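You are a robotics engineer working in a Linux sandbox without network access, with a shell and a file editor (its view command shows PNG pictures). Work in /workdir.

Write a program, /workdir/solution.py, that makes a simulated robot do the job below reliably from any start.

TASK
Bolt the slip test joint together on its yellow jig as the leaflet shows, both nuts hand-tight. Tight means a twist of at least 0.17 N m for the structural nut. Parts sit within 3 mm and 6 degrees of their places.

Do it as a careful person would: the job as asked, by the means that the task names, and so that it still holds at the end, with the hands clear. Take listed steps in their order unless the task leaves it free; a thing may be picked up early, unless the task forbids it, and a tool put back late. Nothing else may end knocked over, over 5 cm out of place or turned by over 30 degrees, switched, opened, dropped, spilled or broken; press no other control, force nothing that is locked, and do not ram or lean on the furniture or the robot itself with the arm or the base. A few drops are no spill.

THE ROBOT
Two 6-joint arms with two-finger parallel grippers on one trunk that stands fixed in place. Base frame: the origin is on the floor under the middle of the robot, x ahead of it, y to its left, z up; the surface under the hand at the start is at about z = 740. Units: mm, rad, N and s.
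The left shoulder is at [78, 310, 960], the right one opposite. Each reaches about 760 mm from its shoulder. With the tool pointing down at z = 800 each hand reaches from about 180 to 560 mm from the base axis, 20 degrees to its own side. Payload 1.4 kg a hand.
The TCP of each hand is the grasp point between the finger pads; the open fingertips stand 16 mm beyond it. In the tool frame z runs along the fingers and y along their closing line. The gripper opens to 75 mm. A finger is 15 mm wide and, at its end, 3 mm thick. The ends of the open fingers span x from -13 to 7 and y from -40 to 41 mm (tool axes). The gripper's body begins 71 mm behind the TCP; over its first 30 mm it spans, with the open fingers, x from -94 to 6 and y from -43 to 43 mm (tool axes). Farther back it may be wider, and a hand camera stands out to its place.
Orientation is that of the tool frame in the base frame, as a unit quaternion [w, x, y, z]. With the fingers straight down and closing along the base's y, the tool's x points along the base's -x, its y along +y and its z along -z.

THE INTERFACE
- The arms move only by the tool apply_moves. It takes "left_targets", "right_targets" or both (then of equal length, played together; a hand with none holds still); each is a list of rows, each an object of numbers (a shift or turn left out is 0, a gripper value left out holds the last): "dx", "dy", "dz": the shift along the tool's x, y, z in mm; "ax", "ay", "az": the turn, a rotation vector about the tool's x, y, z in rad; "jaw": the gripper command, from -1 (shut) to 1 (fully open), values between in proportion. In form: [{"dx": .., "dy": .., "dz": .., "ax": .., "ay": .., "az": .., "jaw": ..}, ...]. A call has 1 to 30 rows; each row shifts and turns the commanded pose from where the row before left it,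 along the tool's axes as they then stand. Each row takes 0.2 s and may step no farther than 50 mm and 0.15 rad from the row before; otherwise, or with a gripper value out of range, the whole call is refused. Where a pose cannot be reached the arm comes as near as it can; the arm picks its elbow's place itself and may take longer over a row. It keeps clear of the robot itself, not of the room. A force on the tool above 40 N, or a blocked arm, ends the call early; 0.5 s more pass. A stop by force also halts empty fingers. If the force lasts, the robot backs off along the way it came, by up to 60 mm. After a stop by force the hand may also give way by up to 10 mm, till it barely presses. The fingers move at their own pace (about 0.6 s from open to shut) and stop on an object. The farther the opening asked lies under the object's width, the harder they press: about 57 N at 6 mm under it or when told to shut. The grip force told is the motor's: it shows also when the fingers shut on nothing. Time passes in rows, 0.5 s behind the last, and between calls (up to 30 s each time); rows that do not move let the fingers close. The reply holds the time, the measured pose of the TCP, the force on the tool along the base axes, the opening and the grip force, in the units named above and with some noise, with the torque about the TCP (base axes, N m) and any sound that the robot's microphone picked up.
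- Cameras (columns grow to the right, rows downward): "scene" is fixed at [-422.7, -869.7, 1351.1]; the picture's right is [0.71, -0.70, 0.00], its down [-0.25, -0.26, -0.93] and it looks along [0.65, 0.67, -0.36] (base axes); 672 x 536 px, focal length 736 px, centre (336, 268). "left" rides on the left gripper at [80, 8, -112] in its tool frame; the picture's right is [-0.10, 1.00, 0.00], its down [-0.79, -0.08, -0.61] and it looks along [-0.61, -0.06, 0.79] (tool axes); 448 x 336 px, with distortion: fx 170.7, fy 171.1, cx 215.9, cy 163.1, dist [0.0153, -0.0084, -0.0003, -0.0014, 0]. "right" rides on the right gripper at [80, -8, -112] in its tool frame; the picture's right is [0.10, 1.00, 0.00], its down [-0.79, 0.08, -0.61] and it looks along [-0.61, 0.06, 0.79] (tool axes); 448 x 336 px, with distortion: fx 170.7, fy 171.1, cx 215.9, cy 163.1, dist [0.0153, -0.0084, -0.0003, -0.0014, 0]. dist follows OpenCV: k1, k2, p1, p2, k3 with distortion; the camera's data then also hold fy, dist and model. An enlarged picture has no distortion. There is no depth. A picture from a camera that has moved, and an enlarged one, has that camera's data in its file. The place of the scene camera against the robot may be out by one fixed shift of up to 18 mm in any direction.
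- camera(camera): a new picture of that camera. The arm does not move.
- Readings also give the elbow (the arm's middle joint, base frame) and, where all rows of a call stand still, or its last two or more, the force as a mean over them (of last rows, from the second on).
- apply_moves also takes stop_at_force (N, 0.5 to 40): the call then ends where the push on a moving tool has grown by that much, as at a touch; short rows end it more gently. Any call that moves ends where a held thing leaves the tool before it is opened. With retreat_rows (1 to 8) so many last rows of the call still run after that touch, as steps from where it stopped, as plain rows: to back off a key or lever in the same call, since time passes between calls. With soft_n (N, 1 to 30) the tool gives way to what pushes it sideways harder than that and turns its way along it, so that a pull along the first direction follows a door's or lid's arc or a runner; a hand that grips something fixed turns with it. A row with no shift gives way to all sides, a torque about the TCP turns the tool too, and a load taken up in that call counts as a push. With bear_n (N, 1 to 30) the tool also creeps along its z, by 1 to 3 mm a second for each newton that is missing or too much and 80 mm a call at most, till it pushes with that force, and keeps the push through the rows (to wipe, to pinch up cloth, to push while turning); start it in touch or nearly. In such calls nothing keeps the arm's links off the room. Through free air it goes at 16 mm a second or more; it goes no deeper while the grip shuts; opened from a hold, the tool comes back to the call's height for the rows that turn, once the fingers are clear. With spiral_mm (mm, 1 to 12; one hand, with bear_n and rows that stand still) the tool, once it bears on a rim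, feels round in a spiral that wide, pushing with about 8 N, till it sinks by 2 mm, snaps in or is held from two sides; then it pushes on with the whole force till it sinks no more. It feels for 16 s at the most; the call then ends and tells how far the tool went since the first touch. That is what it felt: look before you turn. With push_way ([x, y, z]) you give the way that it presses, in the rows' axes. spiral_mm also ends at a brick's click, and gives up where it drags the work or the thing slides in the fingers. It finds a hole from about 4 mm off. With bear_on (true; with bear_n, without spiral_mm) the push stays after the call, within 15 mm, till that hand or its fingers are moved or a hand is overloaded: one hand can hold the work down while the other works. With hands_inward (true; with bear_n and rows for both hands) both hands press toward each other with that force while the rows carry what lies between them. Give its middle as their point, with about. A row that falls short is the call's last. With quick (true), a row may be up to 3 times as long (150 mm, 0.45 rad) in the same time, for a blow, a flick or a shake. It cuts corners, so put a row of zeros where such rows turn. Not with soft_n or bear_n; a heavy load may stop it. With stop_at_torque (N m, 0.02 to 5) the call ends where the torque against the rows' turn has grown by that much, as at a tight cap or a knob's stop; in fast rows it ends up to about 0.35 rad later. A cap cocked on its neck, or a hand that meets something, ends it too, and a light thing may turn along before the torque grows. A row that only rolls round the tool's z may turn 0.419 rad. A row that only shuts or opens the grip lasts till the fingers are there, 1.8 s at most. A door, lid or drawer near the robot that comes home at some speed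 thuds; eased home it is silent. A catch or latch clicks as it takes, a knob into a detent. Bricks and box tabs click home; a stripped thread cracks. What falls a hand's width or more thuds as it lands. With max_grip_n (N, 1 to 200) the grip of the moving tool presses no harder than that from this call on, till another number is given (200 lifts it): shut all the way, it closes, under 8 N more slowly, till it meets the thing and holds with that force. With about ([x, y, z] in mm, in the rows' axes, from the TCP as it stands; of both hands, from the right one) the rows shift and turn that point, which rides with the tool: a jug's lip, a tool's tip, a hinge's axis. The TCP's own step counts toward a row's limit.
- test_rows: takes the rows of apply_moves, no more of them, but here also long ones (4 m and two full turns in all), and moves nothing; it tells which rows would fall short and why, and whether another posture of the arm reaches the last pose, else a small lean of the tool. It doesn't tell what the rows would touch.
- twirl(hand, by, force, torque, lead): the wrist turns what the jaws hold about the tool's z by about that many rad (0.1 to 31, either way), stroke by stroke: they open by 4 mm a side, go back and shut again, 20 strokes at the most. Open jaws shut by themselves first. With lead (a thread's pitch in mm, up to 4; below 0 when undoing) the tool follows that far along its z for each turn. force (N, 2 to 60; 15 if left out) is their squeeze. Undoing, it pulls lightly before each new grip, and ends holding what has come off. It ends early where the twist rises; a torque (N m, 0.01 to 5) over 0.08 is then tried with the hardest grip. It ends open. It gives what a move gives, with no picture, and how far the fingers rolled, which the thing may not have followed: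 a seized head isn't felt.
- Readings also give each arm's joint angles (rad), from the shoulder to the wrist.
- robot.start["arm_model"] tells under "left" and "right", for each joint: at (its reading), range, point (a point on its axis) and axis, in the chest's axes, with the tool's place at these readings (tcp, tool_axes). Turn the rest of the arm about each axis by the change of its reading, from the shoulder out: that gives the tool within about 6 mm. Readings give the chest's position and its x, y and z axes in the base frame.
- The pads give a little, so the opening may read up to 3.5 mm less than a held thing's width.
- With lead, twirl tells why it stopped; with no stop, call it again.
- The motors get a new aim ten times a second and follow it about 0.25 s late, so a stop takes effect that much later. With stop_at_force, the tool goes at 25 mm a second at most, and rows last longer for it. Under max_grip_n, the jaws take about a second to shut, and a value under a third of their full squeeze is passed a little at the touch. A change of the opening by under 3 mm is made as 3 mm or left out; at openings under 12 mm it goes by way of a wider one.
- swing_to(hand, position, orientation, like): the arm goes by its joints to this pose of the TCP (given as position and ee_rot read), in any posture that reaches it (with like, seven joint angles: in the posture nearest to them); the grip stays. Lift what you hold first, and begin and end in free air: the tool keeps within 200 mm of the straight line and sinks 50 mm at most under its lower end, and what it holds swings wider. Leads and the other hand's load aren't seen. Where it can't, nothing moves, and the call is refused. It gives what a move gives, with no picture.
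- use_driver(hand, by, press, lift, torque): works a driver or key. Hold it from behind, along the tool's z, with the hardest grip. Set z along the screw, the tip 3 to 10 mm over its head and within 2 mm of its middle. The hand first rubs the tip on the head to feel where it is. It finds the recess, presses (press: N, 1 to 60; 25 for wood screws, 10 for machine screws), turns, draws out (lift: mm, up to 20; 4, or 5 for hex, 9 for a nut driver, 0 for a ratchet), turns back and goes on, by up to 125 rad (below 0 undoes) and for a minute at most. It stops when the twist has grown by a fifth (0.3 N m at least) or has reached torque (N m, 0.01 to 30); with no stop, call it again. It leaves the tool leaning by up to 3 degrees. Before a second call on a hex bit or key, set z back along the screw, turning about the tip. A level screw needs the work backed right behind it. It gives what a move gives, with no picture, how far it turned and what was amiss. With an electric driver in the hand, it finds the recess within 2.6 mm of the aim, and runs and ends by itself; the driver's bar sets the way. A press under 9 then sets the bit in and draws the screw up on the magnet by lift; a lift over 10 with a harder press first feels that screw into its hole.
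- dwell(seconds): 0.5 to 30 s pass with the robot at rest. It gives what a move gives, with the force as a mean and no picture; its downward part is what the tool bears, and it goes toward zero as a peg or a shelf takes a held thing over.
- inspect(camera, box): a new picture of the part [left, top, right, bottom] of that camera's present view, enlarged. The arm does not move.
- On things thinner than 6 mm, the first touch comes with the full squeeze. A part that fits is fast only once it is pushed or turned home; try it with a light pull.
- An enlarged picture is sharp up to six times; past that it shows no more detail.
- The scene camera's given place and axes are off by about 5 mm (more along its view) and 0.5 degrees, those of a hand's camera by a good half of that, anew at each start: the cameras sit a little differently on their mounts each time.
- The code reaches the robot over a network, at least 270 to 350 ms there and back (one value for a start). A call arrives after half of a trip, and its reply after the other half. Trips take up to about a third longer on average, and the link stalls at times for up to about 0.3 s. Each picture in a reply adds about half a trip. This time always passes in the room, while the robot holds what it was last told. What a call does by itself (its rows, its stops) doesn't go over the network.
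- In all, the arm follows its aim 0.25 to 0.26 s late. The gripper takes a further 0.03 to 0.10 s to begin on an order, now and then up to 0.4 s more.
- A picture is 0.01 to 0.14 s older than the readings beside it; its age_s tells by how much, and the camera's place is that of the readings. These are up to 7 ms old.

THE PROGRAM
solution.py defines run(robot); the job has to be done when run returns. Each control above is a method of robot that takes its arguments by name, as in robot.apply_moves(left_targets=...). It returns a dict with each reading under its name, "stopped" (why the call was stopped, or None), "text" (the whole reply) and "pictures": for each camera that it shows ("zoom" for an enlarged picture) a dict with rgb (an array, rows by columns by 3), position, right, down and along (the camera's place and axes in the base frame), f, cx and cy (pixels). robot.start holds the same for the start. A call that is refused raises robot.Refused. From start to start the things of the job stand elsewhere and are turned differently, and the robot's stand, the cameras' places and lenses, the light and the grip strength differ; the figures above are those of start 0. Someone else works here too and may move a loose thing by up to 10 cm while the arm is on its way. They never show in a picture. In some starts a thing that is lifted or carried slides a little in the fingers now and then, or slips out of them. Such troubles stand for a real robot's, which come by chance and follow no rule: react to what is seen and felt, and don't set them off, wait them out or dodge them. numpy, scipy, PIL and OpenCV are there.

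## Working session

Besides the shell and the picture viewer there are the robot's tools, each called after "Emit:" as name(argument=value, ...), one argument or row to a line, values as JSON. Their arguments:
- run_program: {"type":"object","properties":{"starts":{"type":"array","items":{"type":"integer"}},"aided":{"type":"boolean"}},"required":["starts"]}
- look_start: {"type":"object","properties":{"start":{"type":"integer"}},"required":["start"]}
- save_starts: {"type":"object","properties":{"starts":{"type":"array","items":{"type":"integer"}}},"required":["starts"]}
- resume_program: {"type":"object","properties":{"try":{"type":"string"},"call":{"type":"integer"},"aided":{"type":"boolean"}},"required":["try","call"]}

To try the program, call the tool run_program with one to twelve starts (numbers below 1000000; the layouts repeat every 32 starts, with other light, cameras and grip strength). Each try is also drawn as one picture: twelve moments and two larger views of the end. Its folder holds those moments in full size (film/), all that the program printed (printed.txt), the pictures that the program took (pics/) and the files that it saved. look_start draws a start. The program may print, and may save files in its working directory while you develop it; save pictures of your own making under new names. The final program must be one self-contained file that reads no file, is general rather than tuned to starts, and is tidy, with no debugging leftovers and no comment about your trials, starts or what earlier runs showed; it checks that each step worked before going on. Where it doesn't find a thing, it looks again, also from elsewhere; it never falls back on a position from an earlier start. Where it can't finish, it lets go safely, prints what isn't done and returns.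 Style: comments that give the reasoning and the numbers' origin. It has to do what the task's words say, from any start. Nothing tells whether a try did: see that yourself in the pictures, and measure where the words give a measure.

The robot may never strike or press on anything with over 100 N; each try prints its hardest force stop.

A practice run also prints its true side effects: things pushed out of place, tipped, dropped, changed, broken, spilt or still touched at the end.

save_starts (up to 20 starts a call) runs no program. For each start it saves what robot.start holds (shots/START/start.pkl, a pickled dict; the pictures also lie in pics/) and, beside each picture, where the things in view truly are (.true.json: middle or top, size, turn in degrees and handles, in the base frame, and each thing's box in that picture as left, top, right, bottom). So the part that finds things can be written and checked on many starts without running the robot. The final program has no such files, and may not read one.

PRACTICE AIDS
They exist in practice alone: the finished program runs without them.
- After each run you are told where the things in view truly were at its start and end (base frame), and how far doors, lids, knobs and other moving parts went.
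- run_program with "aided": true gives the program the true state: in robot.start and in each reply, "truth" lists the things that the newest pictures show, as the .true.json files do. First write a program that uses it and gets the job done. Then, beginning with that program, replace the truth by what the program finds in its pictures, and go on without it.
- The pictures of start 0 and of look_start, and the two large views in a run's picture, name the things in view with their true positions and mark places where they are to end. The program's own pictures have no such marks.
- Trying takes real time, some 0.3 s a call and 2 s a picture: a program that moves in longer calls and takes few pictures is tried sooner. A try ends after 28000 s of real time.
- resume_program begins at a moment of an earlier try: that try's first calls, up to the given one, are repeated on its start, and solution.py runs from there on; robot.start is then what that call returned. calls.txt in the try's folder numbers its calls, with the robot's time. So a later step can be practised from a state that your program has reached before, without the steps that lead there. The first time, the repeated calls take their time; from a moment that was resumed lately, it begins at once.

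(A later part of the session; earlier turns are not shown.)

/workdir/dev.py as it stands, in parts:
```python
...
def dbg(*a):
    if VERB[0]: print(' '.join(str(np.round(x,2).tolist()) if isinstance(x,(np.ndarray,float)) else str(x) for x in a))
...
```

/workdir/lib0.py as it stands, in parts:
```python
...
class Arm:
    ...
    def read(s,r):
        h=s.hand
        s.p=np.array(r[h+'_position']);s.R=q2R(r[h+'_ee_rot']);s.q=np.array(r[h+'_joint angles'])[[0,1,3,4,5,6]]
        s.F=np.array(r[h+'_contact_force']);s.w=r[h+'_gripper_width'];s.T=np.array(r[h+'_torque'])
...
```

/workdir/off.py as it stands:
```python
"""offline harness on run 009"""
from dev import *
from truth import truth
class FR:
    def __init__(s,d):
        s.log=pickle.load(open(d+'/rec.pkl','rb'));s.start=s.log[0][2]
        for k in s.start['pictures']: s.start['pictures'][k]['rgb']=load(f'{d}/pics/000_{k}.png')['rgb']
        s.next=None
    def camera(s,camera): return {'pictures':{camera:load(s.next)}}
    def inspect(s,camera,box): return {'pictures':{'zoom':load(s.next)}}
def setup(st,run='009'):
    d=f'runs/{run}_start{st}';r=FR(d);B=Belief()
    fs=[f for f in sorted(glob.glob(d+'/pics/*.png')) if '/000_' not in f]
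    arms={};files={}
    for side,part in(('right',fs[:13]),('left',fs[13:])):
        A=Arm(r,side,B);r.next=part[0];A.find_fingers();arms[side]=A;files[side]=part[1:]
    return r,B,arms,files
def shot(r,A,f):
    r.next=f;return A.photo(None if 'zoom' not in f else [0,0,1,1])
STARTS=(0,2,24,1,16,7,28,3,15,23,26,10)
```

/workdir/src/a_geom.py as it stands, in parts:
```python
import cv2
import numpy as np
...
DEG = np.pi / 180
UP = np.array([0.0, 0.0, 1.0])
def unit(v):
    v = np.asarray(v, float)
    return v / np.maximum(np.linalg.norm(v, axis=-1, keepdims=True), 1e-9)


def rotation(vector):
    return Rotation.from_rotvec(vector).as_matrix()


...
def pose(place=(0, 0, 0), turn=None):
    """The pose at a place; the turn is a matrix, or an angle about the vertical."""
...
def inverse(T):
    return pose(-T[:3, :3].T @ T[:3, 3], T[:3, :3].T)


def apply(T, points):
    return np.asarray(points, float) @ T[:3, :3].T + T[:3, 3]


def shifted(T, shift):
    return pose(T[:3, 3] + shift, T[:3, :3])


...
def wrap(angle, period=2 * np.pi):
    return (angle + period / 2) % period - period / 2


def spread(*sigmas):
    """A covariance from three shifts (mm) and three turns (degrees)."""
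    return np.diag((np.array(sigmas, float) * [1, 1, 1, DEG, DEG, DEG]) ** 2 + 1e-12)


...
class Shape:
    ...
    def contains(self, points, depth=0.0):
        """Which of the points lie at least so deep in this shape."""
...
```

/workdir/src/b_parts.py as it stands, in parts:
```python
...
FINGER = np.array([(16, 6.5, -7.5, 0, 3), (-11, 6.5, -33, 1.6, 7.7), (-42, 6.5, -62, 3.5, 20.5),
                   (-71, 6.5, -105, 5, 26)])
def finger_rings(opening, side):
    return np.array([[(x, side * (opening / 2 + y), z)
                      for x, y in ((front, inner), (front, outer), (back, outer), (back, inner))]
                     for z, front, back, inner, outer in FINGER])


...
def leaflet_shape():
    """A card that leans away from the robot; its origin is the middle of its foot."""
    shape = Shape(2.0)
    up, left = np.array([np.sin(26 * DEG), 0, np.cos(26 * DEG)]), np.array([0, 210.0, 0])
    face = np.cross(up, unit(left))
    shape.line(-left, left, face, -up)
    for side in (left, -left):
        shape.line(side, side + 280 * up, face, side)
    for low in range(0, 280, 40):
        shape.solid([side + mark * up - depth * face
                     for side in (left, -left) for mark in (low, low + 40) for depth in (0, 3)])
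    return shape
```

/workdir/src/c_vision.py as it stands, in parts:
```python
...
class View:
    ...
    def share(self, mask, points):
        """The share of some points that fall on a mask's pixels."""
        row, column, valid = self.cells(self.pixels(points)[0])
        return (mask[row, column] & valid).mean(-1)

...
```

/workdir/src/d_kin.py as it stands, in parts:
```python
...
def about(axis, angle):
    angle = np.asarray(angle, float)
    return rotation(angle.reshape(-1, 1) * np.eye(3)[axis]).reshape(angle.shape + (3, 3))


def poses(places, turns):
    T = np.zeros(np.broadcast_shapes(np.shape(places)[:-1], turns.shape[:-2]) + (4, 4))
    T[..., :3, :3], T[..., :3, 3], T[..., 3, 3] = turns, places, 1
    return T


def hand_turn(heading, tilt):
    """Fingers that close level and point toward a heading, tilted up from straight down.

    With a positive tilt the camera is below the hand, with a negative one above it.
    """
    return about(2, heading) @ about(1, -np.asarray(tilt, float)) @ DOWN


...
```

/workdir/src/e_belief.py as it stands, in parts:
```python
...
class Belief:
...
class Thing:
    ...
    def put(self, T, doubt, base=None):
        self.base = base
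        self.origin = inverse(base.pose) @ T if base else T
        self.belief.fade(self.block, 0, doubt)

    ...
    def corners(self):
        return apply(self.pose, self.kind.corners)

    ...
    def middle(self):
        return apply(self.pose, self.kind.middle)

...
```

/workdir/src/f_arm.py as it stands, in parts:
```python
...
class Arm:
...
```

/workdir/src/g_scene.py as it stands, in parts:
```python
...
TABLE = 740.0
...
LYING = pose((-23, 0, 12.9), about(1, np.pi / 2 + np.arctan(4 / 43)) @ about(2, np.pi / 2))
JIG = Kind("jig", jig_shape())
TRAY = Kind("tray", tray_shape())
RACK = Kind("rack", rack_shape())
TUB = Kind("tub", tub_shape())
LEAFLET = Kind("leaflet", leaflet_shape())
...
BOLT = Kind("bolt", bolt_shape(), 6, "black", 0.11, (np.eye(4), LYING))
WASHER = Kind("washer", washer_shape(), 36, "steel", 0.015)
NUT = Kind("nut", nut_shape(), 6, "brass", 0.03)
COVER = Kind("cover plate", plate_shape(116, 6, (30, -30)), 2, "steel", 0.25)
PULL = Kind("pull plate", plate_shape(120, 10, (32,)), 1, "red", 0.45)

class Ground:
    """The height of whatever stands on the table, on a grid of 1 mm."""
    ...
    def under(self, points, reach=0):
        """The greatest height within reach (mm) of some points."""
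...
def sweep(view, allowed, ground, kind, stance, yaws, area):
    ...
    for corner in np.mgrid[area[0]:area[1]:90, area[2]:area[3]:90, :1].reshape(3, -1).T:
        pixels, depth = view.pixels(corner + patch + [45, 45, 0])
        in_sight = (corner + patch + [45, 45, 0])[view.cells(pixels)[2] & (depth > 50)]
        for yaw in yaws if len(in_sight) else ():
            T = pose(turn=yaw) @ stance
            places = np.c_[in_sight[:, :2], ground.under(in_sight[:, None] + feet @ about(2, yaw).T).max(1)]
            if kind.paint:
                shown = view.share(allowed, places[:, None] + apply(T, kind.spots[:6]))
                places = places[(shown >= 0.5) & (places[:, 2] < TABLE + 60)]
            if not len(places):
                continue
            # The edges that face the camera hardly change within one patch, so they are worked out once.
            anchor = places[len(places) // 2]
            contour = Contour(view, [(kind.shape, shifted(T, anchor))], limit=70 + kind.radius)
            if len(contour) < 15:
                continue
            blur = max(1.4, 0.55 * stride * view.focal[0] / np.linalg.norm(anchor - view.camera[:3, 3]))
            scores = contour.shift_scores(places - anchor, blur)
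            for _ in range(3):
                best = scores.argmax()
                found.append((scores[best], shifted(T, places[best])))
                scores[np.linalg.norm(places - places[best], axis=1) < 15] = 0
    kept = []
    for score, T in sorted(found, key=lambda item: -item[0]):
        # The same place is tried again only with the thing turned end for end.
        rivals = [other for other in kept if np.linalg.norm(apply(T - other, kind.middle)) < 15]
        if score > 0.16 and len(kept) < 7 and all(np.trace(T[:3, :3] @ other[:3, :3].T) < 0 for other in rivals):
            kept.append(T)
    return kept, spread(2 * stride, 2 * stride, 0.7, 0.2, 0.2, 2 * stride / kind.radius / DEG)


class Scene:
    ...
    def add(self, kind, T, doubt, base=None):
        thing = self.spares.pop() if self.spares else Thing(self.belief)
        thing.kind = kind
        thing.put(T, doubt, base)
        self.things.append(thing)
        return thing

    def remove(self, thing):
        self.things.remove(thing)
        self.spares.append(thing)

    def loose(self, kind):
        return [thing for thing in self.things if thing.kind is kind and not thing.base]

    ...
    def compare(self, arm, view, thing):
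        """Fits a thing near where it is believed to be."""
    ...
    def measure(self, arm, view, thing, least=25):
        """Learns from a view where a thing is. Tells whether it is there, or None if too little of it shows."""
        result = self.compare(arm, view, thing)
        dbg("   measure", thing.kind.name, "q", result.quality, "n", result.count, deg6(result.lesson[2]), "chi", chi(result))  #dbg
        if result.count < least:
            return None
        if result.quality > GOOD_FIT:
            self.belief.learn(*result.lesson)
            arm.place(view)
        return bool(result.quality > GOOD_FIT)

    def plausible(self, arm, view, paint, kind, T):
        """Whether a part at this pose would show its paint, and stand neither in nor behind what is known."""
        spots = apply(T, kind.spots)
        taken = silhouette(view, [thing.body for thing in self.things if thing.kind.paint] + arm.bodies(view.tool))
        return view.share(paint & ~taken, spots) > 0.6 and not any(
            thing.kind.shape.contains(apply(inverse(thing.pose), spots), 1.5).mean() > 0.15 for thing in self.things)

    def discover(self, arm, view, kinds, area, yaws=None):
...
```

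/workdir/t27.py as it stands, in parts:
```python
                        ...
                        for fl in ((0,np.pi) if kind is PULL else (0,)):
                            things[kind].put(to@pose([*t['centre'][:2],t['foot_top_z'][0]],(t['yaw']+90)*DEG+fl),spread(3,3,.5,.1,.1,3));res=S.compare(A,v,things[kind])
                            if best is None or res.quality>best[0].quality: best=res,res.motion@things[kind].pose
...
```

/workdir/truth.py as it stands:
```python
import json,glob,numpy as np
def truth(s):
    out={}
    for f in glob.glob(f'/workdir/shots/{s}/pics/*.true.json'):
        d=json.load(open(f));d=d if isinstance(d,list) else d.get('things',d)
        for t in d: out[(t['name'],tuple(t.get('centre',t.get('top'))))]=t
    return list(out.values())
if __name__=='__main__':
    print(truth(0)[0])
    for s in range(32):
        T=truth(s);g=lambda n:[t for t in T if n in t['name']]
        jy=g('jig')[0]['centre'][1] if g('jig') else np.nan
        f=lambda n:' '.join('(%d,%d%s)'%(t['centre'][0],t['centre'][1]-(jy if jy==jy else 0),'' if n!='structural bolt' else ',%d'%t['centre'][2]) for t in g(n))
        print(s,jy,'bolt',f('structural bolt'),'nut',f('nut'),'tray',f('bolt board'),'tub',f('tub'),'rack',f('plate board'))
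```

```bash
cd /workdir && python - <<'E'
p='/workdir/src/g_scene.py';s=open(p).read()
s=s.replace("places = places[(shown >= 0.5) & (places[:, 2] < TABLE + 60)]","places = places[(shown > 0.3) & (places[:, 2] < TABLE + 60)]")
s=s.replace('''        # The same place is tried again only with the thing turned end for end.
        rivals = [other for other in kept if np.linalg.norm(apply(T - other, kind.middle)) < 15]
''','''        # The same place is tried again only at another height, or with the thing turned end for end.
        rivals = [other for other in kept if np.linalg.norm(apply(T - other, kind.middle) * [1, 1, 4]) < 15]
''')
s=s.replace('''        return view.share(paint & ~taken, spots) > 0.6 and not any(
            thing.kind.shape.contains(apply(inverse(thing.pose), spots), 1.5).mean() > 0.15 for thing in self.things)
''','''        inside = max(thing.kind.shape.contains(apply(inverse(thing.pose), spots), 1.5).mean() for thing in self.things)
        return view.share(~taken, spots) > 0.7 and view.share(paint, spots) > 0.4 and inside < 0.15
''')
s=s.replace('''        result = self.compare(arm, view, thing)
        dbg("   measure"''','''        result = self.compare(arm, view, thing)
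        if thing.kind is PULL and not thing.base:
            # Its outline is the same end for end, and its hole may not have shown so far.
            thing.origin = thing.origin @ pose(turn=np.pi)
            turned = self.compare(arm, view, thing)
            if turned.quality > result.quality + 0.03:
                result = turned
            else:
                thing.origin = thing.origin @ pose(turn=np.pi)
        dbg("   measure"''')
open(p,'w').write(s)
E
cat > src/h_plan.py <<'E'

# ---------------------------------------------------------------------------
# Choosing grasps. Most places are too far for a hand that points straight down,
# so every heading and tilt is weighed by its reach and by the room round it.
# ---------------------------------------------------------------------------

LEAST_MARGIN = 0.17  # rad; the joints' readings may be off by about half of that
HOVER = 60.0         # the hand travels and takes its first look this high over a grasp
TILTS = np.r_[-30:30:10, 30:66:5] * DEG
PAD = np.array([(x, 0, z) for x in np.linspace(-7.5, 6.5, 15) for z in np.linspace(-10, 16, 27)])


class Grip:
    """The ways to hold one kind of part: tool poses in the part's frame, each with a cost."""

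    def __init__(self, width, opening, skews, drop, ways):
        self.width, self.opening = width, opening
        self.skews = np.array(skews) * DEG  # turns against the part that the closing fingers take out
        self.drop = drop                    # from how high over its seat it may be let go
        self.tools = np.array([T for T, _ in ways])
        self.costs = np.array([cost for _, cost in ways])


def rim_grasp(heading, tilt, thickness, corner, along=0.0):
    """The pads' middle on the sides of a flat part, with their lowest corner at a height over its underside."""
    R = hand_turn(heading, tilt)
    pad = PAD @ R.T
    height = corner - pad[:, 2].min()
    touch = pad[np.abs(pad[:, 2] + height - thickness / 2) <= thickness / 2].mean(0)
    return pose([-touch[0], along - touch[1], height], R)


def shank_grasp(heading, tilt, height, depth):
    """A point of the pads, so deep beyond the TCP, on a bolt's axis."""
    return pose([0, 0, height], hand_turn(heading, tilt)) @ pose([0, 0, -depth])


def plate_ways(thickness, corners, heavy_point):
    return [(rim_grasp(heading, tilt, thickness, corner, heavy_point + along), cost + (along / 22) ** 2)
            for heading in (np.pi / 2, -np.pi / 2) for tilt in TILTS for along in (0, 15, -15, 30, -30)
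            for corner, cost in corners]


ROUND = np.arange(0, 360, 10) * DEG
# The hand's height is good to about 2 mm, so thin parts are taken with the pads' corner below them
# where there is room. The shallower grasps, and those of a lying bolt, serve on a flat surface.
GRIPS = {
    WASHER: Grip(30, 50, [0], 6, [(rim_grasp(heading, tilt, 4, corner), cost) for heading in ROUND
                                  for tilt in TILTS[:-3] for corner, cost in ((-3.5, 0), (0, 3))]),
    NUT: Grip(24, 46, [0, 10, -10, 20, -20], 0, [(rim_grasp(heading, tilt, 13, 2.5), 0)
                                                 for heading in ROUND[::6] for tilt in TILTS[:-2]]),
    COVER: Grip(50, 74, [0, 8, -8, 16, -16], 5, plate_ways(6, ((-3, 0), (0.5, 2)), 0)),
    PULL: Grip(50, 74, [0, 8, -8, 16, -16, 22, -22, 28, -28, 33, -33], 3, plate_ways(10, ((-1, 0), (1.5, 0.5)), -1.5)),
    BOLT: Grip(16, 42, [0], 3, [(shank_grasp(heading, tilt, height, 4), cost) for heading in ROUND for tilt in TILTS
                                for height, cost in ((32, 0), (43, 0.4))]
               + [(shank_grasp(heading, tilt * DEG, height, 11.5), 1) for heading in (np.pi / 2, -np.pi / 2)
                  for tilt in range(-180, 180, 5) for height in (28, 42)]),
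}


def hand_points(opening):
    """Points on the fingertips, on the rest of the fingers, and on the hand with its camera and wrist."""
    def fingers(levels, count):
        rings = [[np.interp(-z, -FINGER[:, 0], finger_rings(opening, side)[:, k, axis]) for axis in range(3)]
                 for side in (1, -1) for z in levels for k in range(4)]
        rings = np.reshape(rings, (-1, 4, 3))
        return np.linspace(rings[:, :2], rings[:, [3, 2]], count).reshape(-1, 3)

    def grid(xs, ys, zs):
        return np.array([(x, y, z) for x in xs for y in ys for z in zs], float)

    camera = grid((-15, 15), (-23, 0, 23), (-30, -15, 0)) @ about(1, -38 * DEG).T + [80, 0, -112]
    return (fingers((16, 12, 8, 3, -3), 3), fingers((-11, -20, -30, -42, -56, -71), 5),
            np.vstack([grid(range(-94, 7, 20), (-43, -21, 0, 21, 43), (-71, -101)), camera,
                       grid((10, 30, 50), (-10, 10), (-120, -135)),
                       grid((-84, -44, -4), (-40, 0, 40), (-165, -205))]))


def room(ground, tools, opening, spare=0):
    """How far (mm) the hand could sink from each of some poses, with so much to spare at its sides."""
    least = np.full(len(tools), np.inf)
    for points, reach, gap in zip(hand_points(opening), (2, 5, 8), (0, 3, 6)):
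        world = np.float32(points) @ np.float32(tools[:, :3, :3]).transpose(0, 2, 1) + np.float32(tools[:, None, :3, 3])
        least = np.minimum(least, (world[..., 2] - ground.under(world, reach + spare)).min(1) - gap)
    return least


def strain(arm, ground, tools, opening, rise=0.0):
    """The cost of some tool poses that may be raised by so much; endless where they can't be had."""
    cost = np.full(len(tools), np.inf)
    index = np.flatnonzero((np.abs(tools[:, 2, 1]) < 0.2) & (tools[:, 2, 2] < -0.35))
    margin = np.minimum(arm.margin(tools[index]), arm.margin(poses(tools[index, :3, 3] + HOVER * UP, tools[index, :3, :3])))
    index, margin = index[margin > LEAST_MARGIN], margin[margin > LEAST_MARGIN]
    # The surfaces' heights are known to a millimetre, and a fingertip may brush them.
    lack = -room(ground, tools[index], opening) - 1
    index, margin, lack = index[lack <= rise], margin[lack <= rise], lack[lack <= rise]
    cramped = room(ground, tools[index], opening, 5) < -np.maximum(lack, 0) - 2
    # Beyond 40 degrees or so the camera sees flat parts too nearly edge on.
    tilt = -np.arcsin(tools[index, 2, 0])
    cost[index] = (0.3 / margin) ** 2 + 0.7 * cramped + ((tilt - 20 * DEG) / (35 * DEG)) ** 2
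    return cost


def skewed(T, grasps, skew):
    """Tool poses for a part, turned about the upright line through the fingertips."""
    tools = T @ grasps
    tips = tools[..., :3, 3] + 10 * tools[..., :3, 2]
    R = about(2, skew)
    return poses(tips + (tools[..., :3, 3] - tips) @ R.T, R @ tools[..., :3, :3])


def taking(arm, ground, kind, T):
    """For each way to hold a part, the cost of taking it at a pose, and the skew that this needs."""
    grip = GRIPS[kind]
    costs = np.array([strain(arm, ground, skewed(T, grip.tools, skew), grip.opening) + (skew / (16 * DEG)) ** 2
                      for skew in grip.skews])
    return costs.min(0) + grip.costs, grip.skews[costs.argmin(0)]


def likenesses(kind, T):
    """The poses at which a part looks as it does at this one."""
    count = kind.alike if T[2, 2] > 0.5 else 1
    return T @ poses(np.zeros(3), about(2, np.arange(count) * 2 * np.pi / count))


def leaving(arm, ground, kind, T, grasps):
    """For some ways to hold a part, the cost of leaving it at a pose, and the likeness that this needs."""
    grip, ends = GRIPS[kind], likenesses(kind, T)
    costs = np.array([strain(arm, ground, end @ grasps, grip.width + 10, grip.drop) for end in ends])
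    return costs.min(0), ends[costs.argmin(0)]


class Move:
    """One arm takes a part in one way, for its seat or else for a stop on the mat."""

    def __init__(self, cost, part, arm, way, skew, stop=None):
        self.cost, self.part, self.arm, self.skew, self.stop = cost, part, arm, skew, stop
        self.grasp = GRIPS[part.kind].tools[way]

    @property
    def tool(self):
        return skewed(self.part.pose, self.grasp, self.skew)


def free_stops(ground, kind, jig):
    """Poses on the mat in front of the jig at which a part would lie free."""
    ring = np.array([(x, y, 0) for x in range(-70, 71, 10) for y in range(-70, 71, 10)])
    places = [place for place in apply(jig.pose, [(x, y, 2) for x in (-210, -150) for y in (-80, 0, 80)])
              if ground.under(place + ring, 8).max() < TABLE + 4]
    return [pose(place, yaw) @ stance for place in places for stance in kind.stances
            for yaw in np.arange(0, 2 * np.pi / (kind.alike if stance[2, 2] > 0.5 else 1) - 0.01, np.pi / 6)]


def plan(arms, ground, parts, seat, jig):
    """The first move of the easiest way to get one of some like parts to a seat, or None."""
    kind = parts[0].kind
    tools = GRIPS[kind].tools
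    last = {arm: leaving(arm, ground, kind, seat, tools)[0] for arm in arms}
    first = {(part, arm): taking(arm, ground, kind, part.pose) for part in parts for arm in arms}

    def moves(onward, stop=None):
        for (part, arm), (cost, skews) in first.items():
            total = cost + onward[arm]
            way = total.argmin()
            yield Move(total[way], part, arm, way, skews[way], stop)

    options = list(moves(last))
    if min(move.cost for move in options) > 6:
        for stop in free_stops(ground, kind, jig):
            here = {arm: strain(arm, ground, stop @ tools, GRIPS[kind].opening) for arm in arms}
            onward = min((here[arm] + last[arm] + GRIPS[kind].costs).min() for arm in arms)
            # A stop from which the seat can't be reached still beats leaving the part where it is.
            options += moves({arm: here[arm] + 3 + min(onward, 50) for arm in arms}, stop)
    best = min(options, key=lambda move: move.cost)
    return best if np.isfinite(best.cost) else None
E
cat > t30.py <<'E'
from off import *
from truth import truth
KN={'structural bolt':BOLT,'structural nut':NUT,'hardened washer':WASHER,'cover plate':COVER,'pull plate':PULL,'bolt board':TRAY,'plate board':RACK}
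LEAF={0:36,2:38,24:14,3:-37,15:-15,23:-5,1:0,16:21,7:16,28:0,26:-17,10:-22}
SEATS=[(BOLT,30,15,0),(BOLT,-30,15,0),(WASHER,30,25,0),(WASHER,-30,25,0),(COVER,0,29,0),(PULL,62,35,np.pi),(PULL,-62,35,0),(COVER,0,45,0),(WASHER,30,51,0),(WASHER,-30,51,0),(NUT,30,55,0),(NUT,-30,55,0)]
r=FR('runs/009_start0')
def build(st):
    B=Belief();arms=[Arm(r,s,B) for s in('right','left')];S=Scene(B);TR=truth(st);d=spread(1,1,1,1,1,1)
    W=[t['centre'] for t in TR if 'washer' in t['name']];jy=min((-100,-50,0,50,100),key=lambda y:abs(y-255-np.mean([w[1]-35 for w in W])))
    J=S.add(JIG,pose([550,jy,740]),d);S.add(TUB,pose([605,jy-488,740]),d);S.add(LEAFLET,pose([725,jy+LEAF.get(st,0),740]),d)
    pulls=sorted([t['centre'][0] for t in TR if t['name']=='pull plate'])
    for t in TR:
        k=KN.get(t['name'])
        if not k: continue
        yaw=(t['yaw']+90)*DEG;p=[*t['centre'][:2],t['foot_top_z'][0]]
        if k is BOLT and t['centre'][2]<755: T=pose([p[0]-4.7,p[1],740],0)@LYING
        elif k is PULL: T=pose(p,wrap(yaw,np.pi)+(np.pi if p[0]<630 else 0))
        else: T=pose(p,yaw)
        S.add(k,T,d)
    if not S.loose(TRAY): S.add(TRAY,pose([np.mean([w[0] for w in W])+55,np.mean([w[1] for w in W])-35,740]),d)
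    if not S.loose(RACK): C=[t for t in TR if 'plate' in t['name']];S.add(RACK,pose([*np.mean([t['centre'][:2] for t in C],0),740],wrap((C[0]['yaw']+90)*DEG,np.pi)),d)
    return arms,S,J,d
def ht(T): return '%d/%d'%(np.degrees(np.arctan2(-T[0,1],T[1,1])),-np.degrees(np.arcsin(T[2,0])))
if __name__=='__main__':
  for st in map(int,sys.argv[1:]):
    arms,S,J,d=build(st);line=f'{st}:';t0=time.time()
    for kind,y,z,yaw in SEATS:
        seat=J.pose@pose([0,y,z],yaw)
        for leg in range(3):
            if not S.loose(kind): line+=' (none)';break
            G=Ground(S.things);m=plan(arms,G,S.loose(kind),seat,J)
            if m is None: line+=f' **{kind.name} NO PLAN {[p.middle.round() for p in S.loose(kind)]}**';break
            if m.cost>3 or m.stop is not None or leg: line+=f' {kind.name[:4]}{m.part.middle[0]:.0f}{m.arm.side[0].upper()} c{m.cost:.1f} {ht(m.tool)} m{m.arm.margin(m.tool):.2f}'+(f' sk{m.skew/DEG:.0f}' if m.skew else '')+(' >mat' if m.stop is not None else ';')
            if m.stop is None: m.part.put(seat,d,J);break
            m.part.put(m.stop,d)
    print(line,f'[{time.time()-t0:.0f}s]',flush=True)
E
(OMP_NUM_THREADS=1 timeout 570 python t30.py 0 2 24 3 15 23 > /tmp/o1 2>&1 &  OMP_NUM_THREADS=1 timeout 570 python t30.py 1 16 7 28 26 10 > /tmp/o2 2>&1; wait); cat /tmp/o1 /tmp/o2
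```

```text
0: bolt722R c11.6 0/44 m0.54 >mat bolt342L c5.3 59/-30 m0.44; pull665L c9.7 -62/50 m0.51 sk28 >mat pull340R c0.9 89/29 m0.92; [15s]
2: **bolt NO PLAN [array([ 716., -390.,  750.])]** pull666L c8.5 -60/49 m0.53 sk22 >mat pull340R c0.9 89/29 m0.92; [14s]
24: **bolt NO PLAN [array([ 731., -396.,  750.])]** pull673L c10.3 -61/50 m0.41 sk28 >mat pull400R c0.9 89/29 m0.95; cove513R c3.8 73/50 m0.56 sk-16; [16s]
3: pull668L c8.8 -62/49 m0.46 sk22 >mat pull400R c0.9 89/29 m0.95; cove509L c3.9 -83/54 m0.58; [14s]
15: pull665L c9.8 -62/50 m0.50 sk28 >mat pull340R c0.9 89/29 m0.92; cove505L c3.1 -90/50 m0.45; [15s]
23: pull587L c4.5 -72/45 m0.52 sk22; **pull plate NO PLAN [array([667., 347., 763.])]** [14s]
1: bolt759R c3.7 1/55 m0.30; pull675L c11.7 -58/50 m0.38 sk33; [11s]
16: **bolt NO PLAN [array([ 793., -226.,  768.])]** pull671L c8.3 -56/50 m0.47 sk33; [14s]
7: pull667L c10.0 -61/50 m0.43 sk33; [10s]
28: pull591L c3.3 -77/35 m0.49 sk16; pull671L c12.2 -59/49 m0.36 sk33; [11s]
26: pull671L c7.9 -53/49 m0.57 sk33; [11s]
10: pull584L c4.0 -78/45 m0.50 sk22; pull663L c10.0 51/50 m0.63 sk-28 >mat pull400R c0.9 0/35 m1.10; [15s]
```

```bash
cd /workdir && cat > t31.py <<'E'
from t30 import *
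def rooms(G,tools,op):
    out=[]
    for pts,reach,gap in zip(hand_points(op),(2,5,8),(0,3,6)):
        w=pts@tools[:,:3,:3].transpose(0,2,1)+tools[:,None,:3,3];c=w[...,2]-G.under(w,reach)-gap;i=c.argmin(1);out.append([(round(c[n,i[n]],1),pts[i[n]].round().astype(int).tolist()) for n in range(len(tools))])
    return list(zip(*out))
for st,kind,pickf,ai in((2,BOLT,max,0),(24,BOLT,max,0),(16,BOLT,max,0),(23,PULL,max,1),(23,PULL,min,1)):
    arms,S,J,d=build(st);A=arms[ai];p=pickf(S.loose(kind),key=lambda t:t.middle[0])
    if kind is PULL:
        for t in S.loose(COVER)[:1]+([min(S.loose(PULL),key=lambda t:t.middle[0])] if pickf is max else []): S.remove(t)
    G=Ground(S.things);g=GRIPS[kind]
    tools=np.concatenate([skewed(p.pose,g.tools,s) for s in g.skews]);sk=np.repeat(g.skews,len(g.tools))
    m=A.margin(tools);m2=A.margin(poses(tools[:,:3,3]+60*UP,tools[:,:3,:3]));ok=(m>.1)&(np.abs(tools[:,2,1])<.2)&(tools[:,2,2]<-.35)
    tools,m,m2,sk=tools[ok],m[ok],m2[ok],sk[ok];rm=room(G,tools,g.opening);print(st,kind.name,p.middle.round(),ok.sum())
    o=np.argsort(-np.minimum(rm,0)+.01*np.abs(sk)-.001*m)[:4]
    for i,r_ in zip(o,rooms(G,tools[o],g.opening)): print('   ',ht(tools[i]),tools[i,:3,3].round(),'sk',round(sk[i]/DEG),'m',m[i].round(2),m2[i].round(2),str(r_).replace('np.float64',''))
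E
python t31.py
```

```text
2 bolt [ 716. -390.  750.] 10
    0/44 [ 708. -390.  758.] sk 0 m 0.53 0.48 (((2.5), [6, 21, 16]), ((-40.2), [6, -42, -42]), ((-22.3), [6, -43, -71]))
    0/44 [ 722. -390.  757.] sk 0 m 0.27 0.13 (((1.2), [6, 21, 16]), ((-41.5), [6, -42, -42]), ((-23.6), [6, -43, -71]))
    0/49 [ 707. -390.  758.] sk 0 m 0.75 0.73 (((2.4), [6, 21, 16]), ((-44.0), [6, -42, -42]), ((-27.9), [6, -43, -71]))
    0/49 [ 721. -390.  756.] sk 0 m 0.59 0.56 (((1.1), [6, 21, 16]), ((-45.3), [6, -42, -42]), ((-29.2), [6, -43, -71]))
24 bolt [ 731. -396.  750.] 9
    0/44 [ 723. -396.  758.] sk 0 m 0.2 -0.01 (((2.5), [6, 21, 16]), ((18.7), [6, 23, -11]), ((-0.0), [92, -23, -103]))
    0/49 [ 722. -396.  758.] sk 0 m 0.56 0.53 (((2.4), [6, 21, 16]), ((16.9), [6, 23, -11]), ((-12.8), [92, -23, -103]))
    0/49 [ 736. -396.  756.] sk 0 m 0.31 0.26 (((1.1), [6, 21, 16]), ((15.6), [6, 23, -11]), ((-14.1), [92, -23, -103]))
    0/54 [ 722. -396.  757.] sk 0 m 0.75 0.74 (((2.4), [6, 21, 16]), ((15.0), [6, 23, -11]), ((-27.0), [110, -23, -126]))
16 bolt [ 793. -226.  768.] 1
    3/65 [ 789. -226.  785.] sk 0 m 0.13 0.15 (((32.0), [6, 21, 16]), ((-67.0), [-29, 32, -20]), ((-15.6), [110, -23, -126]))
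23 pull plate [667. 347. 763.] 164
    63/50 [666. 369. 772.] sk -22 m 0.29 -0.0 (((1.6), [6, 37, 12]), ((3.4), [6, -39, -11]), ((7.5), [101, 0, -115]))
    63/50 [666. 369. 775.] sk -22 m 0.29 -0.01 (((4.1), [6, 37, 12]), ((5.9), [6, -39, -11]), ((10.0), [101, 0, -115]))
    57/50 [665. 370. 772.] sk -28 m 0.58 0.5 (((1.2), [6, -38, -3]), ((3.4), [6, -39, -11]), ((7.5), [101, -23, -115]))
    57/50 [665. 370. 775.] sk -28 m 0.58 0.49 (((3.7), [6, -38, -3]), ((5.9), [6, -39, -11]), ((10.0), [101, -23, -115]))
23 pull plate [587. 353. 763.] 1244
    86/40 [589. 378. 776.] sk 0 m 0.43 0.22 (((1.5), [6, 37, 16]), ((23.7), [6, -53, -30]), ((13.1), [110, 0, -126]))
    86/35 [589. 379. 776.] sk 0 m 0.42 0.19 (((1.5), [6, 37, 16]), ((26.2), [6, -53, -30]), ((27.8), [110, 0, -126]))
    -94/-29 [589. 380. 777.] sk 0 m 0.41 0.24 (((1.5), [-8, 37, 16]), ((6.7), [-51, 53, -30]), ((37.6), [-54, -21, -71]))
    86/40 [588. 363. 773.] sk 0 m 0.41 0.2 (((9.2), [6, 37, 16]), ((21.2), [6, -53, -30]), ((7.5), [101, 0, -115]))
```

```bash
cd /workdir && cat > src/h_plan.py <<'E'

# ---------------------------------------------------------------------------
# Choosing grasps. Most places are too far for a hand that points straight down,
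# so every heading and tilt is weighed by its reach and by the room round it.
# ---------------------------------------------------------------------------

LEAST_MARGIN = 0.17  # rad; the joints' readings may be off by about half of that
TILTS = np.r_[-30:30:10, 30:45:5, 45:67:3] * DEG
ROUND = np.arange(0, 360, 10) * DEG
ENDWISE = (np.pi / 2, -np.pi / 2)
PAD = np.array([(x, 0, z) for x in np.linspace(-7.5, 6.5, 15) for z in np.linspace(-10, 16, 27)])


def hand_points(opening):
    """Points on the fingertips, on the rest of the fingers, and on the hand with its camera and wrist."""
    def fingers(levels, count):
        rings = [[np.interp(-z, -FINGER[:, 0], finger_rings(opening, side)[:, k, axis]) for axis in range(3)]
                 for side in (1, -1) for z in levels for k in range(4)]
        rings = np.reshape(rings, (-1, 4, 3))
        return np.linspace(rings[:, :2], rings[:, [3, 2]], count).reshape(-1, 3)

    def grid(xs, ys, zs):
        return np.array([(x, y, z) for x in xs for y in ys for z in zs], float)

    camera = grid((-13, 13), (-21, 0, 21), (-13, 0, 13)) @ about(1, -38 * DEG).T + [86, 0, -120]
    return (fingers((16, 12, 8, 3, -3), 3), fingers((-11, -20, -30, -42, -56, -71), 5),
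            np.vstack([grid(range(-94, 7, 20), (-43, -21, 0, 21, 43), (-71, -101)), camera,
                       grid((10, 30, 50), (-10, 10), (-120, -135)),
                       grid((-84, -44, -4), (-40, 0, 40), (-165, -205))]))


class Grip:
    """Ways to hold a part across one of its widths: tool poses in the part's frame, each with a cost.

    The hand may come askew by some pairs of a turn and a lean (degrees): the fingers
    then line the part up as they close.
    """

    def __init__(self, kind, width, opening, ways, turns=(), leans=()):
        self.width, self.opening = width, opening
        self.skews = np.array([(a, b) for a in (0, *turns, *np.negative(turns))
                               for b in (0, *leans, *np.negative(leans))]) * DEG
        shut = np.vstack(hand_points(width))
        ways = [(T, cost) for T, cost in ways if not kind.shape.contains(apply(T, shut), 0.5).any()]
        self.tools = np.array([T for T, _ in ways])
        self.costs = np.array([cost for _, cost in ways])


def rim_grasp(heading, tilt, thickness, corner, along=0.0):
    """The pads' middle on the sides of a flat part, with their lowest corner at a height over its underside."""
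    R = hand_turn(heading, tilt)
    pad = PAD @ R.T
    height = corner - pad[:, 2].min()
    touch = pad[np.abs(pad[:, 2] + height - thickness / 2) <= thickness / 2].mean(0)
    return pose([-touch[0], along - touch[1], height], R)


def axis_grasp(heading, tilt, height, depth):
    """A point of the pads, so deep beyond the TCP, on a bolt's axis."""
    return pose([0, 0, height], hand_turn(heading, tilt)) @ pose([0, 0, -depth])


def plate_ways(thickness, corners):
    return [(rim_grasp(heading, tilt, thickness, corner, along), cost + (along / 22) ** 2)
            for heading in ENDWISE for tilt in TILTS for along in (0, 15, -15, 30, -30) for corner, cost in corners]


def lying_ways(heights):
    return [(axis_grasp(heading, tilt * DEG, height, 11.5), 0) for heading in ENDWISE
            for tilt in range(-180, 180, 4) for height in heights]


# The hand's height is good to about 2 mm, so thin parts are taken with the pads' corner below them
# where there is room. The shallower grasps serve on a flat surface, or at the end of the arm's reach.
GRIPS = {
    WASHER: [Grip(WASHER, 30, 50, [(rim_grasp(heading, tilt, 4, corner), cost) for heading in ROUND
                                   for tilt in TILTS[:-4] for corner, cost in ((-3.5, 0), (0, 3))])],
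    NUT: [Grip(NUT, 24, 46, [(rim_grasp(heading, tilt, 13, 2.5), 0) for heading in ROUND[::6] for tilt in TILTS[:-4]],
               (8, 16, 24))],
    COVER: [Grip(COVER, 50, 74, plate_ways(6, ((-3, 0), (0.5, 2))), (7, 14, 21))],
    PULL: [Grip(PULL, 50, 74, plate_ways(10, ((-1, 0), (1.5, 0.5))), (7, 14, 21))],
    BOLT: [Grip(BOLT, 16, 32, [(axis_grasp(heading, tilt, height, depth), cost) for heading in ROUND for tilt in TILTS
                               for height, depth, cost in ((32, 4, 0), (43, 6, 0.4), (50, 10, 2))], (4,))],
}
LYING_GRIPS = [Grip(BOLT, 16, 32, lying_ways((24, 34, 44)), (10, 20), (10,)),
               Grip(BOLT, 27.7, 42, lying_ways((5,)), (10, 20), (10, 20))]
# From how high over its seat a part may be let go, where the fingers have no room lower down.
DROPS = {WASHER: 6, NUT: 0, COVER: 5, PULL: 3, BOLT: 3}


def grips_at(kind, T):
    return LYING_GRIPS if kind is BOLT and T[2, 2] < 0.5 else GRIPS[kind]


def hover(tools):
    """Where the hand takes its first look at a grasp: above it and, if tilted, a little short of it."""
    return poses(tools[..., :3, 3] + 60 * UP - tools[..., :3, 2] * [35, 35, 0], tools[..., :3, :3])


def room(ground, tools, opening, spare=0):
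    """How far (mm) the hand could sink from each of some poses, with so much to spare at its sides."""
    least = np.full(len(tools), np.inf)
    for points, reach, gap in zip(hand_points(opening), (2, 4, 6), (0, 3, 4)):
        world = np.float32(points) @ np.float32(tools[:, :3, :3]).transpose(0, 2, 1) + np.float32(tools[:, None, :3, 3])
        least = np.minimum(least, (world[..., 2] - ground.under(world, reach + spare)).min(1) - gap)
    return least


def strain(arm, ground, tools, opening, rise=0.0):
    """The cost of some tool poses that may be raised by so much; endless where they can't be had."""
    cost = np.full(len(tools), np.inf)
    index = np.flatnonzero((np.abs(tools[:, 2, 1]) < 0.4) & (tools[:, 2, 2] < -0.35))
    margin = np.minimum(arm.margin(tools[index]), arm.margin(hover(tools[index])))
    index, margin = index[margin > LEAST_MARGIN], margin[margin > LEAST_MARGIN]
    # The surfaces' heights are known to a millimetre, and a fingertip may brush them.
    lack = -room(ground, tools[index], opening) - 1
    index, margin, lack = index[lack <= rise], margin[lack <= rise], lack[lack <= rise]
    cramped = room(ground, tools[index], opening, 4) < -np.maximum(lack, 0) - 2
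    # Beyond 40 degrees or so the camera sees flat parts too nearly edge on.
    tilt = -np.arcsin(tools[index, 2, 0])
    cost[index] = (0.3 / margin) ** 2 + cramped + ((tilt - 20 * DEG) / (35 * DEG)) ** 2
    return cost


def skewed(tools, skew):
    """Tool poses turned about the upright, and leant sideways, at the fingertips."""
    tips = tools[..., :3, 3] + 11 * tools[..., :3, 2]
    R = about(2, skew[0]) @ rotation(skew[1] * unit(np.cross(tools[..., :3, 1], UP) + 1e-9)) @ tools[..., :3, :3]
    return poses(tips - 11 * R[..., 2], R)


def taking(arm, ground, grip, T):
    """For each way to hold a part, the cost of taking it at a pose, and the skew that this needs."""
    costs = np.array([strain(arm, ground, skewed(T @ grip.tools, skew), grip.opening) + skew @ skew / (15 * DEG) ** 2
                      for skew in grip.skews])
    return costs.min(0) + grip.costs, grip.skews[costs.argmin(0)]


def leaving(arm, ground, kind, T, grasps, width):
    """For some ways to hold a part, the cost of leaving it at a pose, and the turn about its axis for that."""
    count = kind.alike if T[2, 2] > 0.5 else 1
    turns = poses(np.zeros(3), about(2, np.arange(count) * 2 * np.pi / count))
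    costs = np.array([strain(arm, ground, T @ turn @ grasps, width + 10, DROPS[kind]) for turn in turns])
    return costs.min(0), turns[costs.argmin(0)]


class Move:
    """One arm takes a part in one way, for its seat or else for a stop on the mat."""

    def __init__(self, cost, part, arm, grip, way, skew, stop=None):
        self.cost, self.part, self.arm, self.grip, self.skew, self.stop = cost, part, arm, grip, skew, stop
        self.grasp = grip.tools[way]

    @property
    def tool(self):
        return skewed(self.part.pose @ self.grasp, self.skew)


def free_stops(ground, kind, jig):
    """Poses on the mat in front of the jig at which a part would lie free."""
    patch = np.mgrid[-70:71:10, -70:71:10, :1].reshape(3, -1).T
    places = [place for place in apply(jig.pose, [(x, y, 2) for x in (-210, -150) for y in (-80, 0, 80)])
              if ground.under(place + patch, 6).max() < TABLE + 4]
    return [pose(place, yaw) @ stance for place in places for stance in kind.stances
            for yaw in np.arange(0, 2 * np.pi / (kind.alike if stance[2, 2] > 0.5 else 1) - 0.01, np.pi / 3)]


def plan(arms, ground, parts, seat, jig):
    """The first move of the easiest way to get one of some like parts to a seat, or None."""
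    kind = parts[0].kind
    first = {(part, arm, grip): taking(arm, ground, grip, part.pose)
             for part in parts for arm in arms for grip in grips_at(kind, part.pose)}
    first = {key: value for key, value in first.items() if np.isfinite(value[0]).any()}

    @cache
    def last(arm, grip):
        return leaving(arm, ground, kind, seat, grip.tools, grip.width)[0]

    def moves(onward, stop=None):
        for (part, arm, grip), (cost, skews) in first.items():
            total = cost + onward(arm, grip)
            way = total.argmin()
            yield Move(total[way], part, arm, grip, way, skews[way], stop)

    options = list(moves(last))
    if options and min(move.cost for move in options) > 4.5:
        for stop in free_stops(ground, kind, jig):
            # A stop from which the seat can't be reached still beats leaving the part where it is.
            rest = min(50, *((strain(arm, ground, stop @ grip.tools, grip.opening) + grip.costs + last(arm, grip)).min()
                             for arm in arms for grip in grips_at(kind, stop)))
            options += moves(lambda arm, grip: 2 + rest + strain(arm, ground, stop @ grip.tools, grip.width + 10), stop)
    return min((move for move in options if np.isfinite(move.cost)), key=lambda move: move.cost, default=None)


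HOOK_OPENING = 40.0  # both fingers then fit between the rack's rails


def hook(arms, ground, part):
    """For a plate out of easy reach: a cost, an arm, and a tool pose (in the plate's frame) behind its far side."""
    away = 0.0 if part.pose[0, 0] > 0 else np.pi
    top = part.kind.corners[:, 2].max()
    tools = []
    for tilt in TILTS[TILTS > 0]:
        R = hand_turn(0, tilt)
        for corner in (-2, 1):
            # The finger's sloping front edge passes the plate's upper edge by 5 mm.
            place = np.array([30 + (top - corner) * np.tan(tilt), 0, corner]) - R @ [6.5, 0, 16]
            tools.append(pose(turn=away) @ pose(place, R))
    tools = np.array(tools)
    costs = np.array([strain(arm, ground, part.pose @ tools, HOOK_OPENING) for arm in arms])
    which, way = np.unravel_index(costs.argmin(), costs.shape)
    return costs.min(), arms[which], tools[way]
E
sed -i 's/^import cv2$/from functools import cache\n\nimport cv2/' src/a_geom.py
python - <<'E'
p='/workdir/src/b_parts.py';s=open(p).read()
s=s.replace("for low in range(0, 280, 40):","for low in range(0, 280, 20):").replace("(low, low + 40)","(low, low + 20)")
open(p,'w').write(s)
s=open('t30.py').read()
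s=s.replace('''            if m is None: line''','''            if kind is PULL and (m is None or m.cost>7):
                p=S.loose(kind)[0];c,a,T=hook(arms,G,p);line+=f' hook(was {m.cost if m else 99:.1f}) c{c:.1f} {ht(p.pose@T)} m{a.margin(p.pose@T):.2f}';p.put(shifted(p.pose,[-85,0,0]),d);continue
            if m is None: line''').replace("f' sk{m.skew/DEG:.0f}' if m.skew else ''","f' sk{(m.skew/DEG).round()}' if m.skew.any() else ''")
open('t30.py','w').write(s)
E
(OMP_NUM_THREADS=1 timeout 570 python t30.py $(seq 0 15) > /tmp/o1 2>&1 &  OMP_NUM_THREADS=1 timeout 570 python t30.py $(seq 16 31) > /tmp/o2 2>&1; wait); cat /tmp/o1 /tmp/o2
```

```text
0: bolt722R c7.3 0/40 m0.65 >mat bolt402L c5.2 59/-35 m0.53; hook(was 8.3) c0.7 -1/45 m0.62 pull580L c4.3 -83/50 m0.64 sk[7. 0.]; cove505L c3.0 -90/45 m0.54; [19s]
1: pull595L c3.6 -78/35 m0.47 sk[14.  0.]; hook(was 99.0) c0.7 -2/45 m0.65 pull590L c3.5 -78/39 m0.48 sk[14.  0.]; [10s]
2: bolt716R c8.6 0/36 m0.49 sk[  0. -10.] >mat bolt402L c5.2 59/-35 m0.53; pull666L c5.8 -62/50 m0.51 sk[21.  0.]; [18s]
3: hook(was 7.1) c0.7 5/45 m0.62 pull583L c3.8 -77/29 m0.64 sk[7. 0.] >mat pull340R c0.9 89/29 m1.00; cove509L c3.7 -83/53 m0.60; [11s]
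4: hook(was 99.0) c0.7 1/45 m0.70 pull586L c3.2 -74/47 m0.62 sk[14.  0.]; [10s]
5: bolt784R c5.1 0/59 m0.21; hook(was 99.0) c0.7 -2/45 m0.74 pull582L c3.3 -78/47 m0.59 sk[14.  0.]; cove427L c3.2 -84/39 m0.39 sk[7. 0.]; [15s]
6: pull668L c6.9 -63/47 m0.38 sk[21.  0.] >mat pull340R c0.9 89/29 m1.00; cove509L c3.7 -83/53 m0.61; [10s]
7: pull587L c3.2 -80/34 m0.51 sk[14.  0.]; hook(was 99.0) c0.7 -4/45 m0.74 pull582L c3.8 -80/47 m0.52 sk[14.  0.]; cove428L c3.0 79/39 m0.42 sk[-7.  0.]; [12s]
8: pull586L c3.8 -75/34 m0.52 sk[21.  0.]; hook(was 10.8) c0.6 -6/39 m0.54 pull580L c3.7 -75/39 m0.60 sk[21.  0.]; [13s]
9: pull668L c6.1 -63/51 m0.28 sk[21.  0.]; [11s]
10: pull584L c4.2 -79/35 m0.47 sk[21.  0.]; hook(was 7.8) c0.6 -10/40 m0.56 pull578L c4.1 72/29 m0.55 sk[-7.  0.] >mat pull400R c0.9 29/35 m1.24; [15s]
11: pull588L c3.5 -75/39 m0.62 sk[21.  0.]; hook(was 99.0) c0.7 -5/45 m0.73 pull582L c4.0 -74/47 m0.69 sk[21.  0.]; [11s]
12: pull600L c3.8 -69/45 m0.64 sk[21.  0.]; hook(was 99.0) c0.8 0/45 m0.59 pull595L c3.7 -68/45 m0.67 sk[21.  0.]; [12s]
13: hook(was 99.0) c0.7 0/45 m0.72 pull581L c2.9 -75/47 m0.71 sk[14.  0.]; [13s]
14: hook(was 99.0) c0.7 -1/45 m0.70 pull585L c3.1 -77/47 m0.64 sk[14.  0.]; [11s]
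15: hook(was 8.5) c0.7 -1/45 m0.65 pull580L c4.4 -83/50 m0.61 sk[7. 0.]; cove505L c3.1 -83/45 m0.67 sk[7. 0.]; [13s]
16: bolt793R c8.8 3/63 m0.18; hook(was 99.0) c0.7 0/45 m0.70 pull586L c3.1 -75/47 m0.64 sk[14.  0.]; [15s]
17: hook(was 99.0) c0.7 4/45 m0.67 pull588L c3.0 -71/39 m0.53 sk[14.  0.]; [11s]
18: pull591L c3.1 -80/34 m0.48 sk[14.  0.]; hook(was 99.0) c0.7 -4/45 m0.70 pull585L c3.5 -80/47 m0.57 sk[14.  0.]; cove431L c3.3 -87/39 m0.37 sk[7. 0.]; [12s]
19: hook(was 99.0) c0.7 -3/45 m0.68 pull586L c3.2 -79/47 m0.62 sk[14.  0.]; cove431L c3.1 -86/39 m0.42 sk[7. 0.]; [11s]
20: hook(was 99.0) c0.7 -2/45 m0.70 pull585L c3.2 -78/47 m0.61 sk[14.  0.]; cove430L c3.1 -84/39 m0.42 sk[7. 0.]; [8s]
21: hook(was 99.0) c0.7 1/45 m0.62 pull593L c2.7 -74/39 m0.56 sk[14.  0.]; [11s]
22: pull593L c3.5 -76/34 m0.48 sk[14.  0.]; hook(was 99.0) c0.7 0/45 m0.68 pull588L c3.4 -75/39 m0.48 sk[14.  0.]; [10s]
23: pull587L c5.4 -73/35 m0.47 sk[21.  0.]; hook(was 10.2) c0.7 -4/45 m0.72 pull582L c4.2 -73/35 m0.47 sk[21.  0.]; [16s]
24: bolt731R c7.5 0/44 m0.63 >mat bolt402L c5.1 59/-27 m0.57; hook(was 99.0) c0.9 0/48 m0.64 pull588L c4.3 -82/34 m0.57 sk[7. 0.] >mat pull400R c0.9 89/29 m1.11; cove513L c3.9 -82/53 m0.61 sk[7. 0.]; [18s]
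25: hook(was 99.0) c0.7 -1/45 m0.63 pull589L c3.0 -77/47 m0.70 sk[14.  0.]; [10s]
26: hook(was 99.0) c0.7 3/45 m0.70 pull586L c2.9 -72/47 m0.70 sk[14.  0.]; [13s]
27: bolt772R c5.7 24/62 m0.43 sk[4. 0.]; pull595L c3.8 -71/35 m0.59 sk[21.  0.]; hook(was 99.0) c0.7 -2/45 m0.65 pull590L c3.7 -70/45 m0.65 sk[21.  0.]; [14s]
28: pull591L c3.9 -72/45 m0.64 sk[21.  0.]; hook(was 99.0) c0.7 -3/45 m0.70 pull586L c3.7 -72/45 m0.68 sk[21.  0.]; [11s]
29: hook(was 99.0) c0.7 4/45 m0.73 pull583L c2.9 -71/47 m0.69 sk[14.  0.]; [13s]
30: hook(was 99.0) c0.7 1/45 m0.65 pull588L c2.9 -74/47 m0.71 sk[14.  0.]; [13s]
31: hook(was 99.0) c0.7 -3/45 m0.68 pull580L c4.4 -79/29 m0.62 sk[14.  0.] >mat pull340R c0.8 89/29 m1.16; cove505L c3.2 -86/44 m0.57 sk[7. 0.]; [15s]
```

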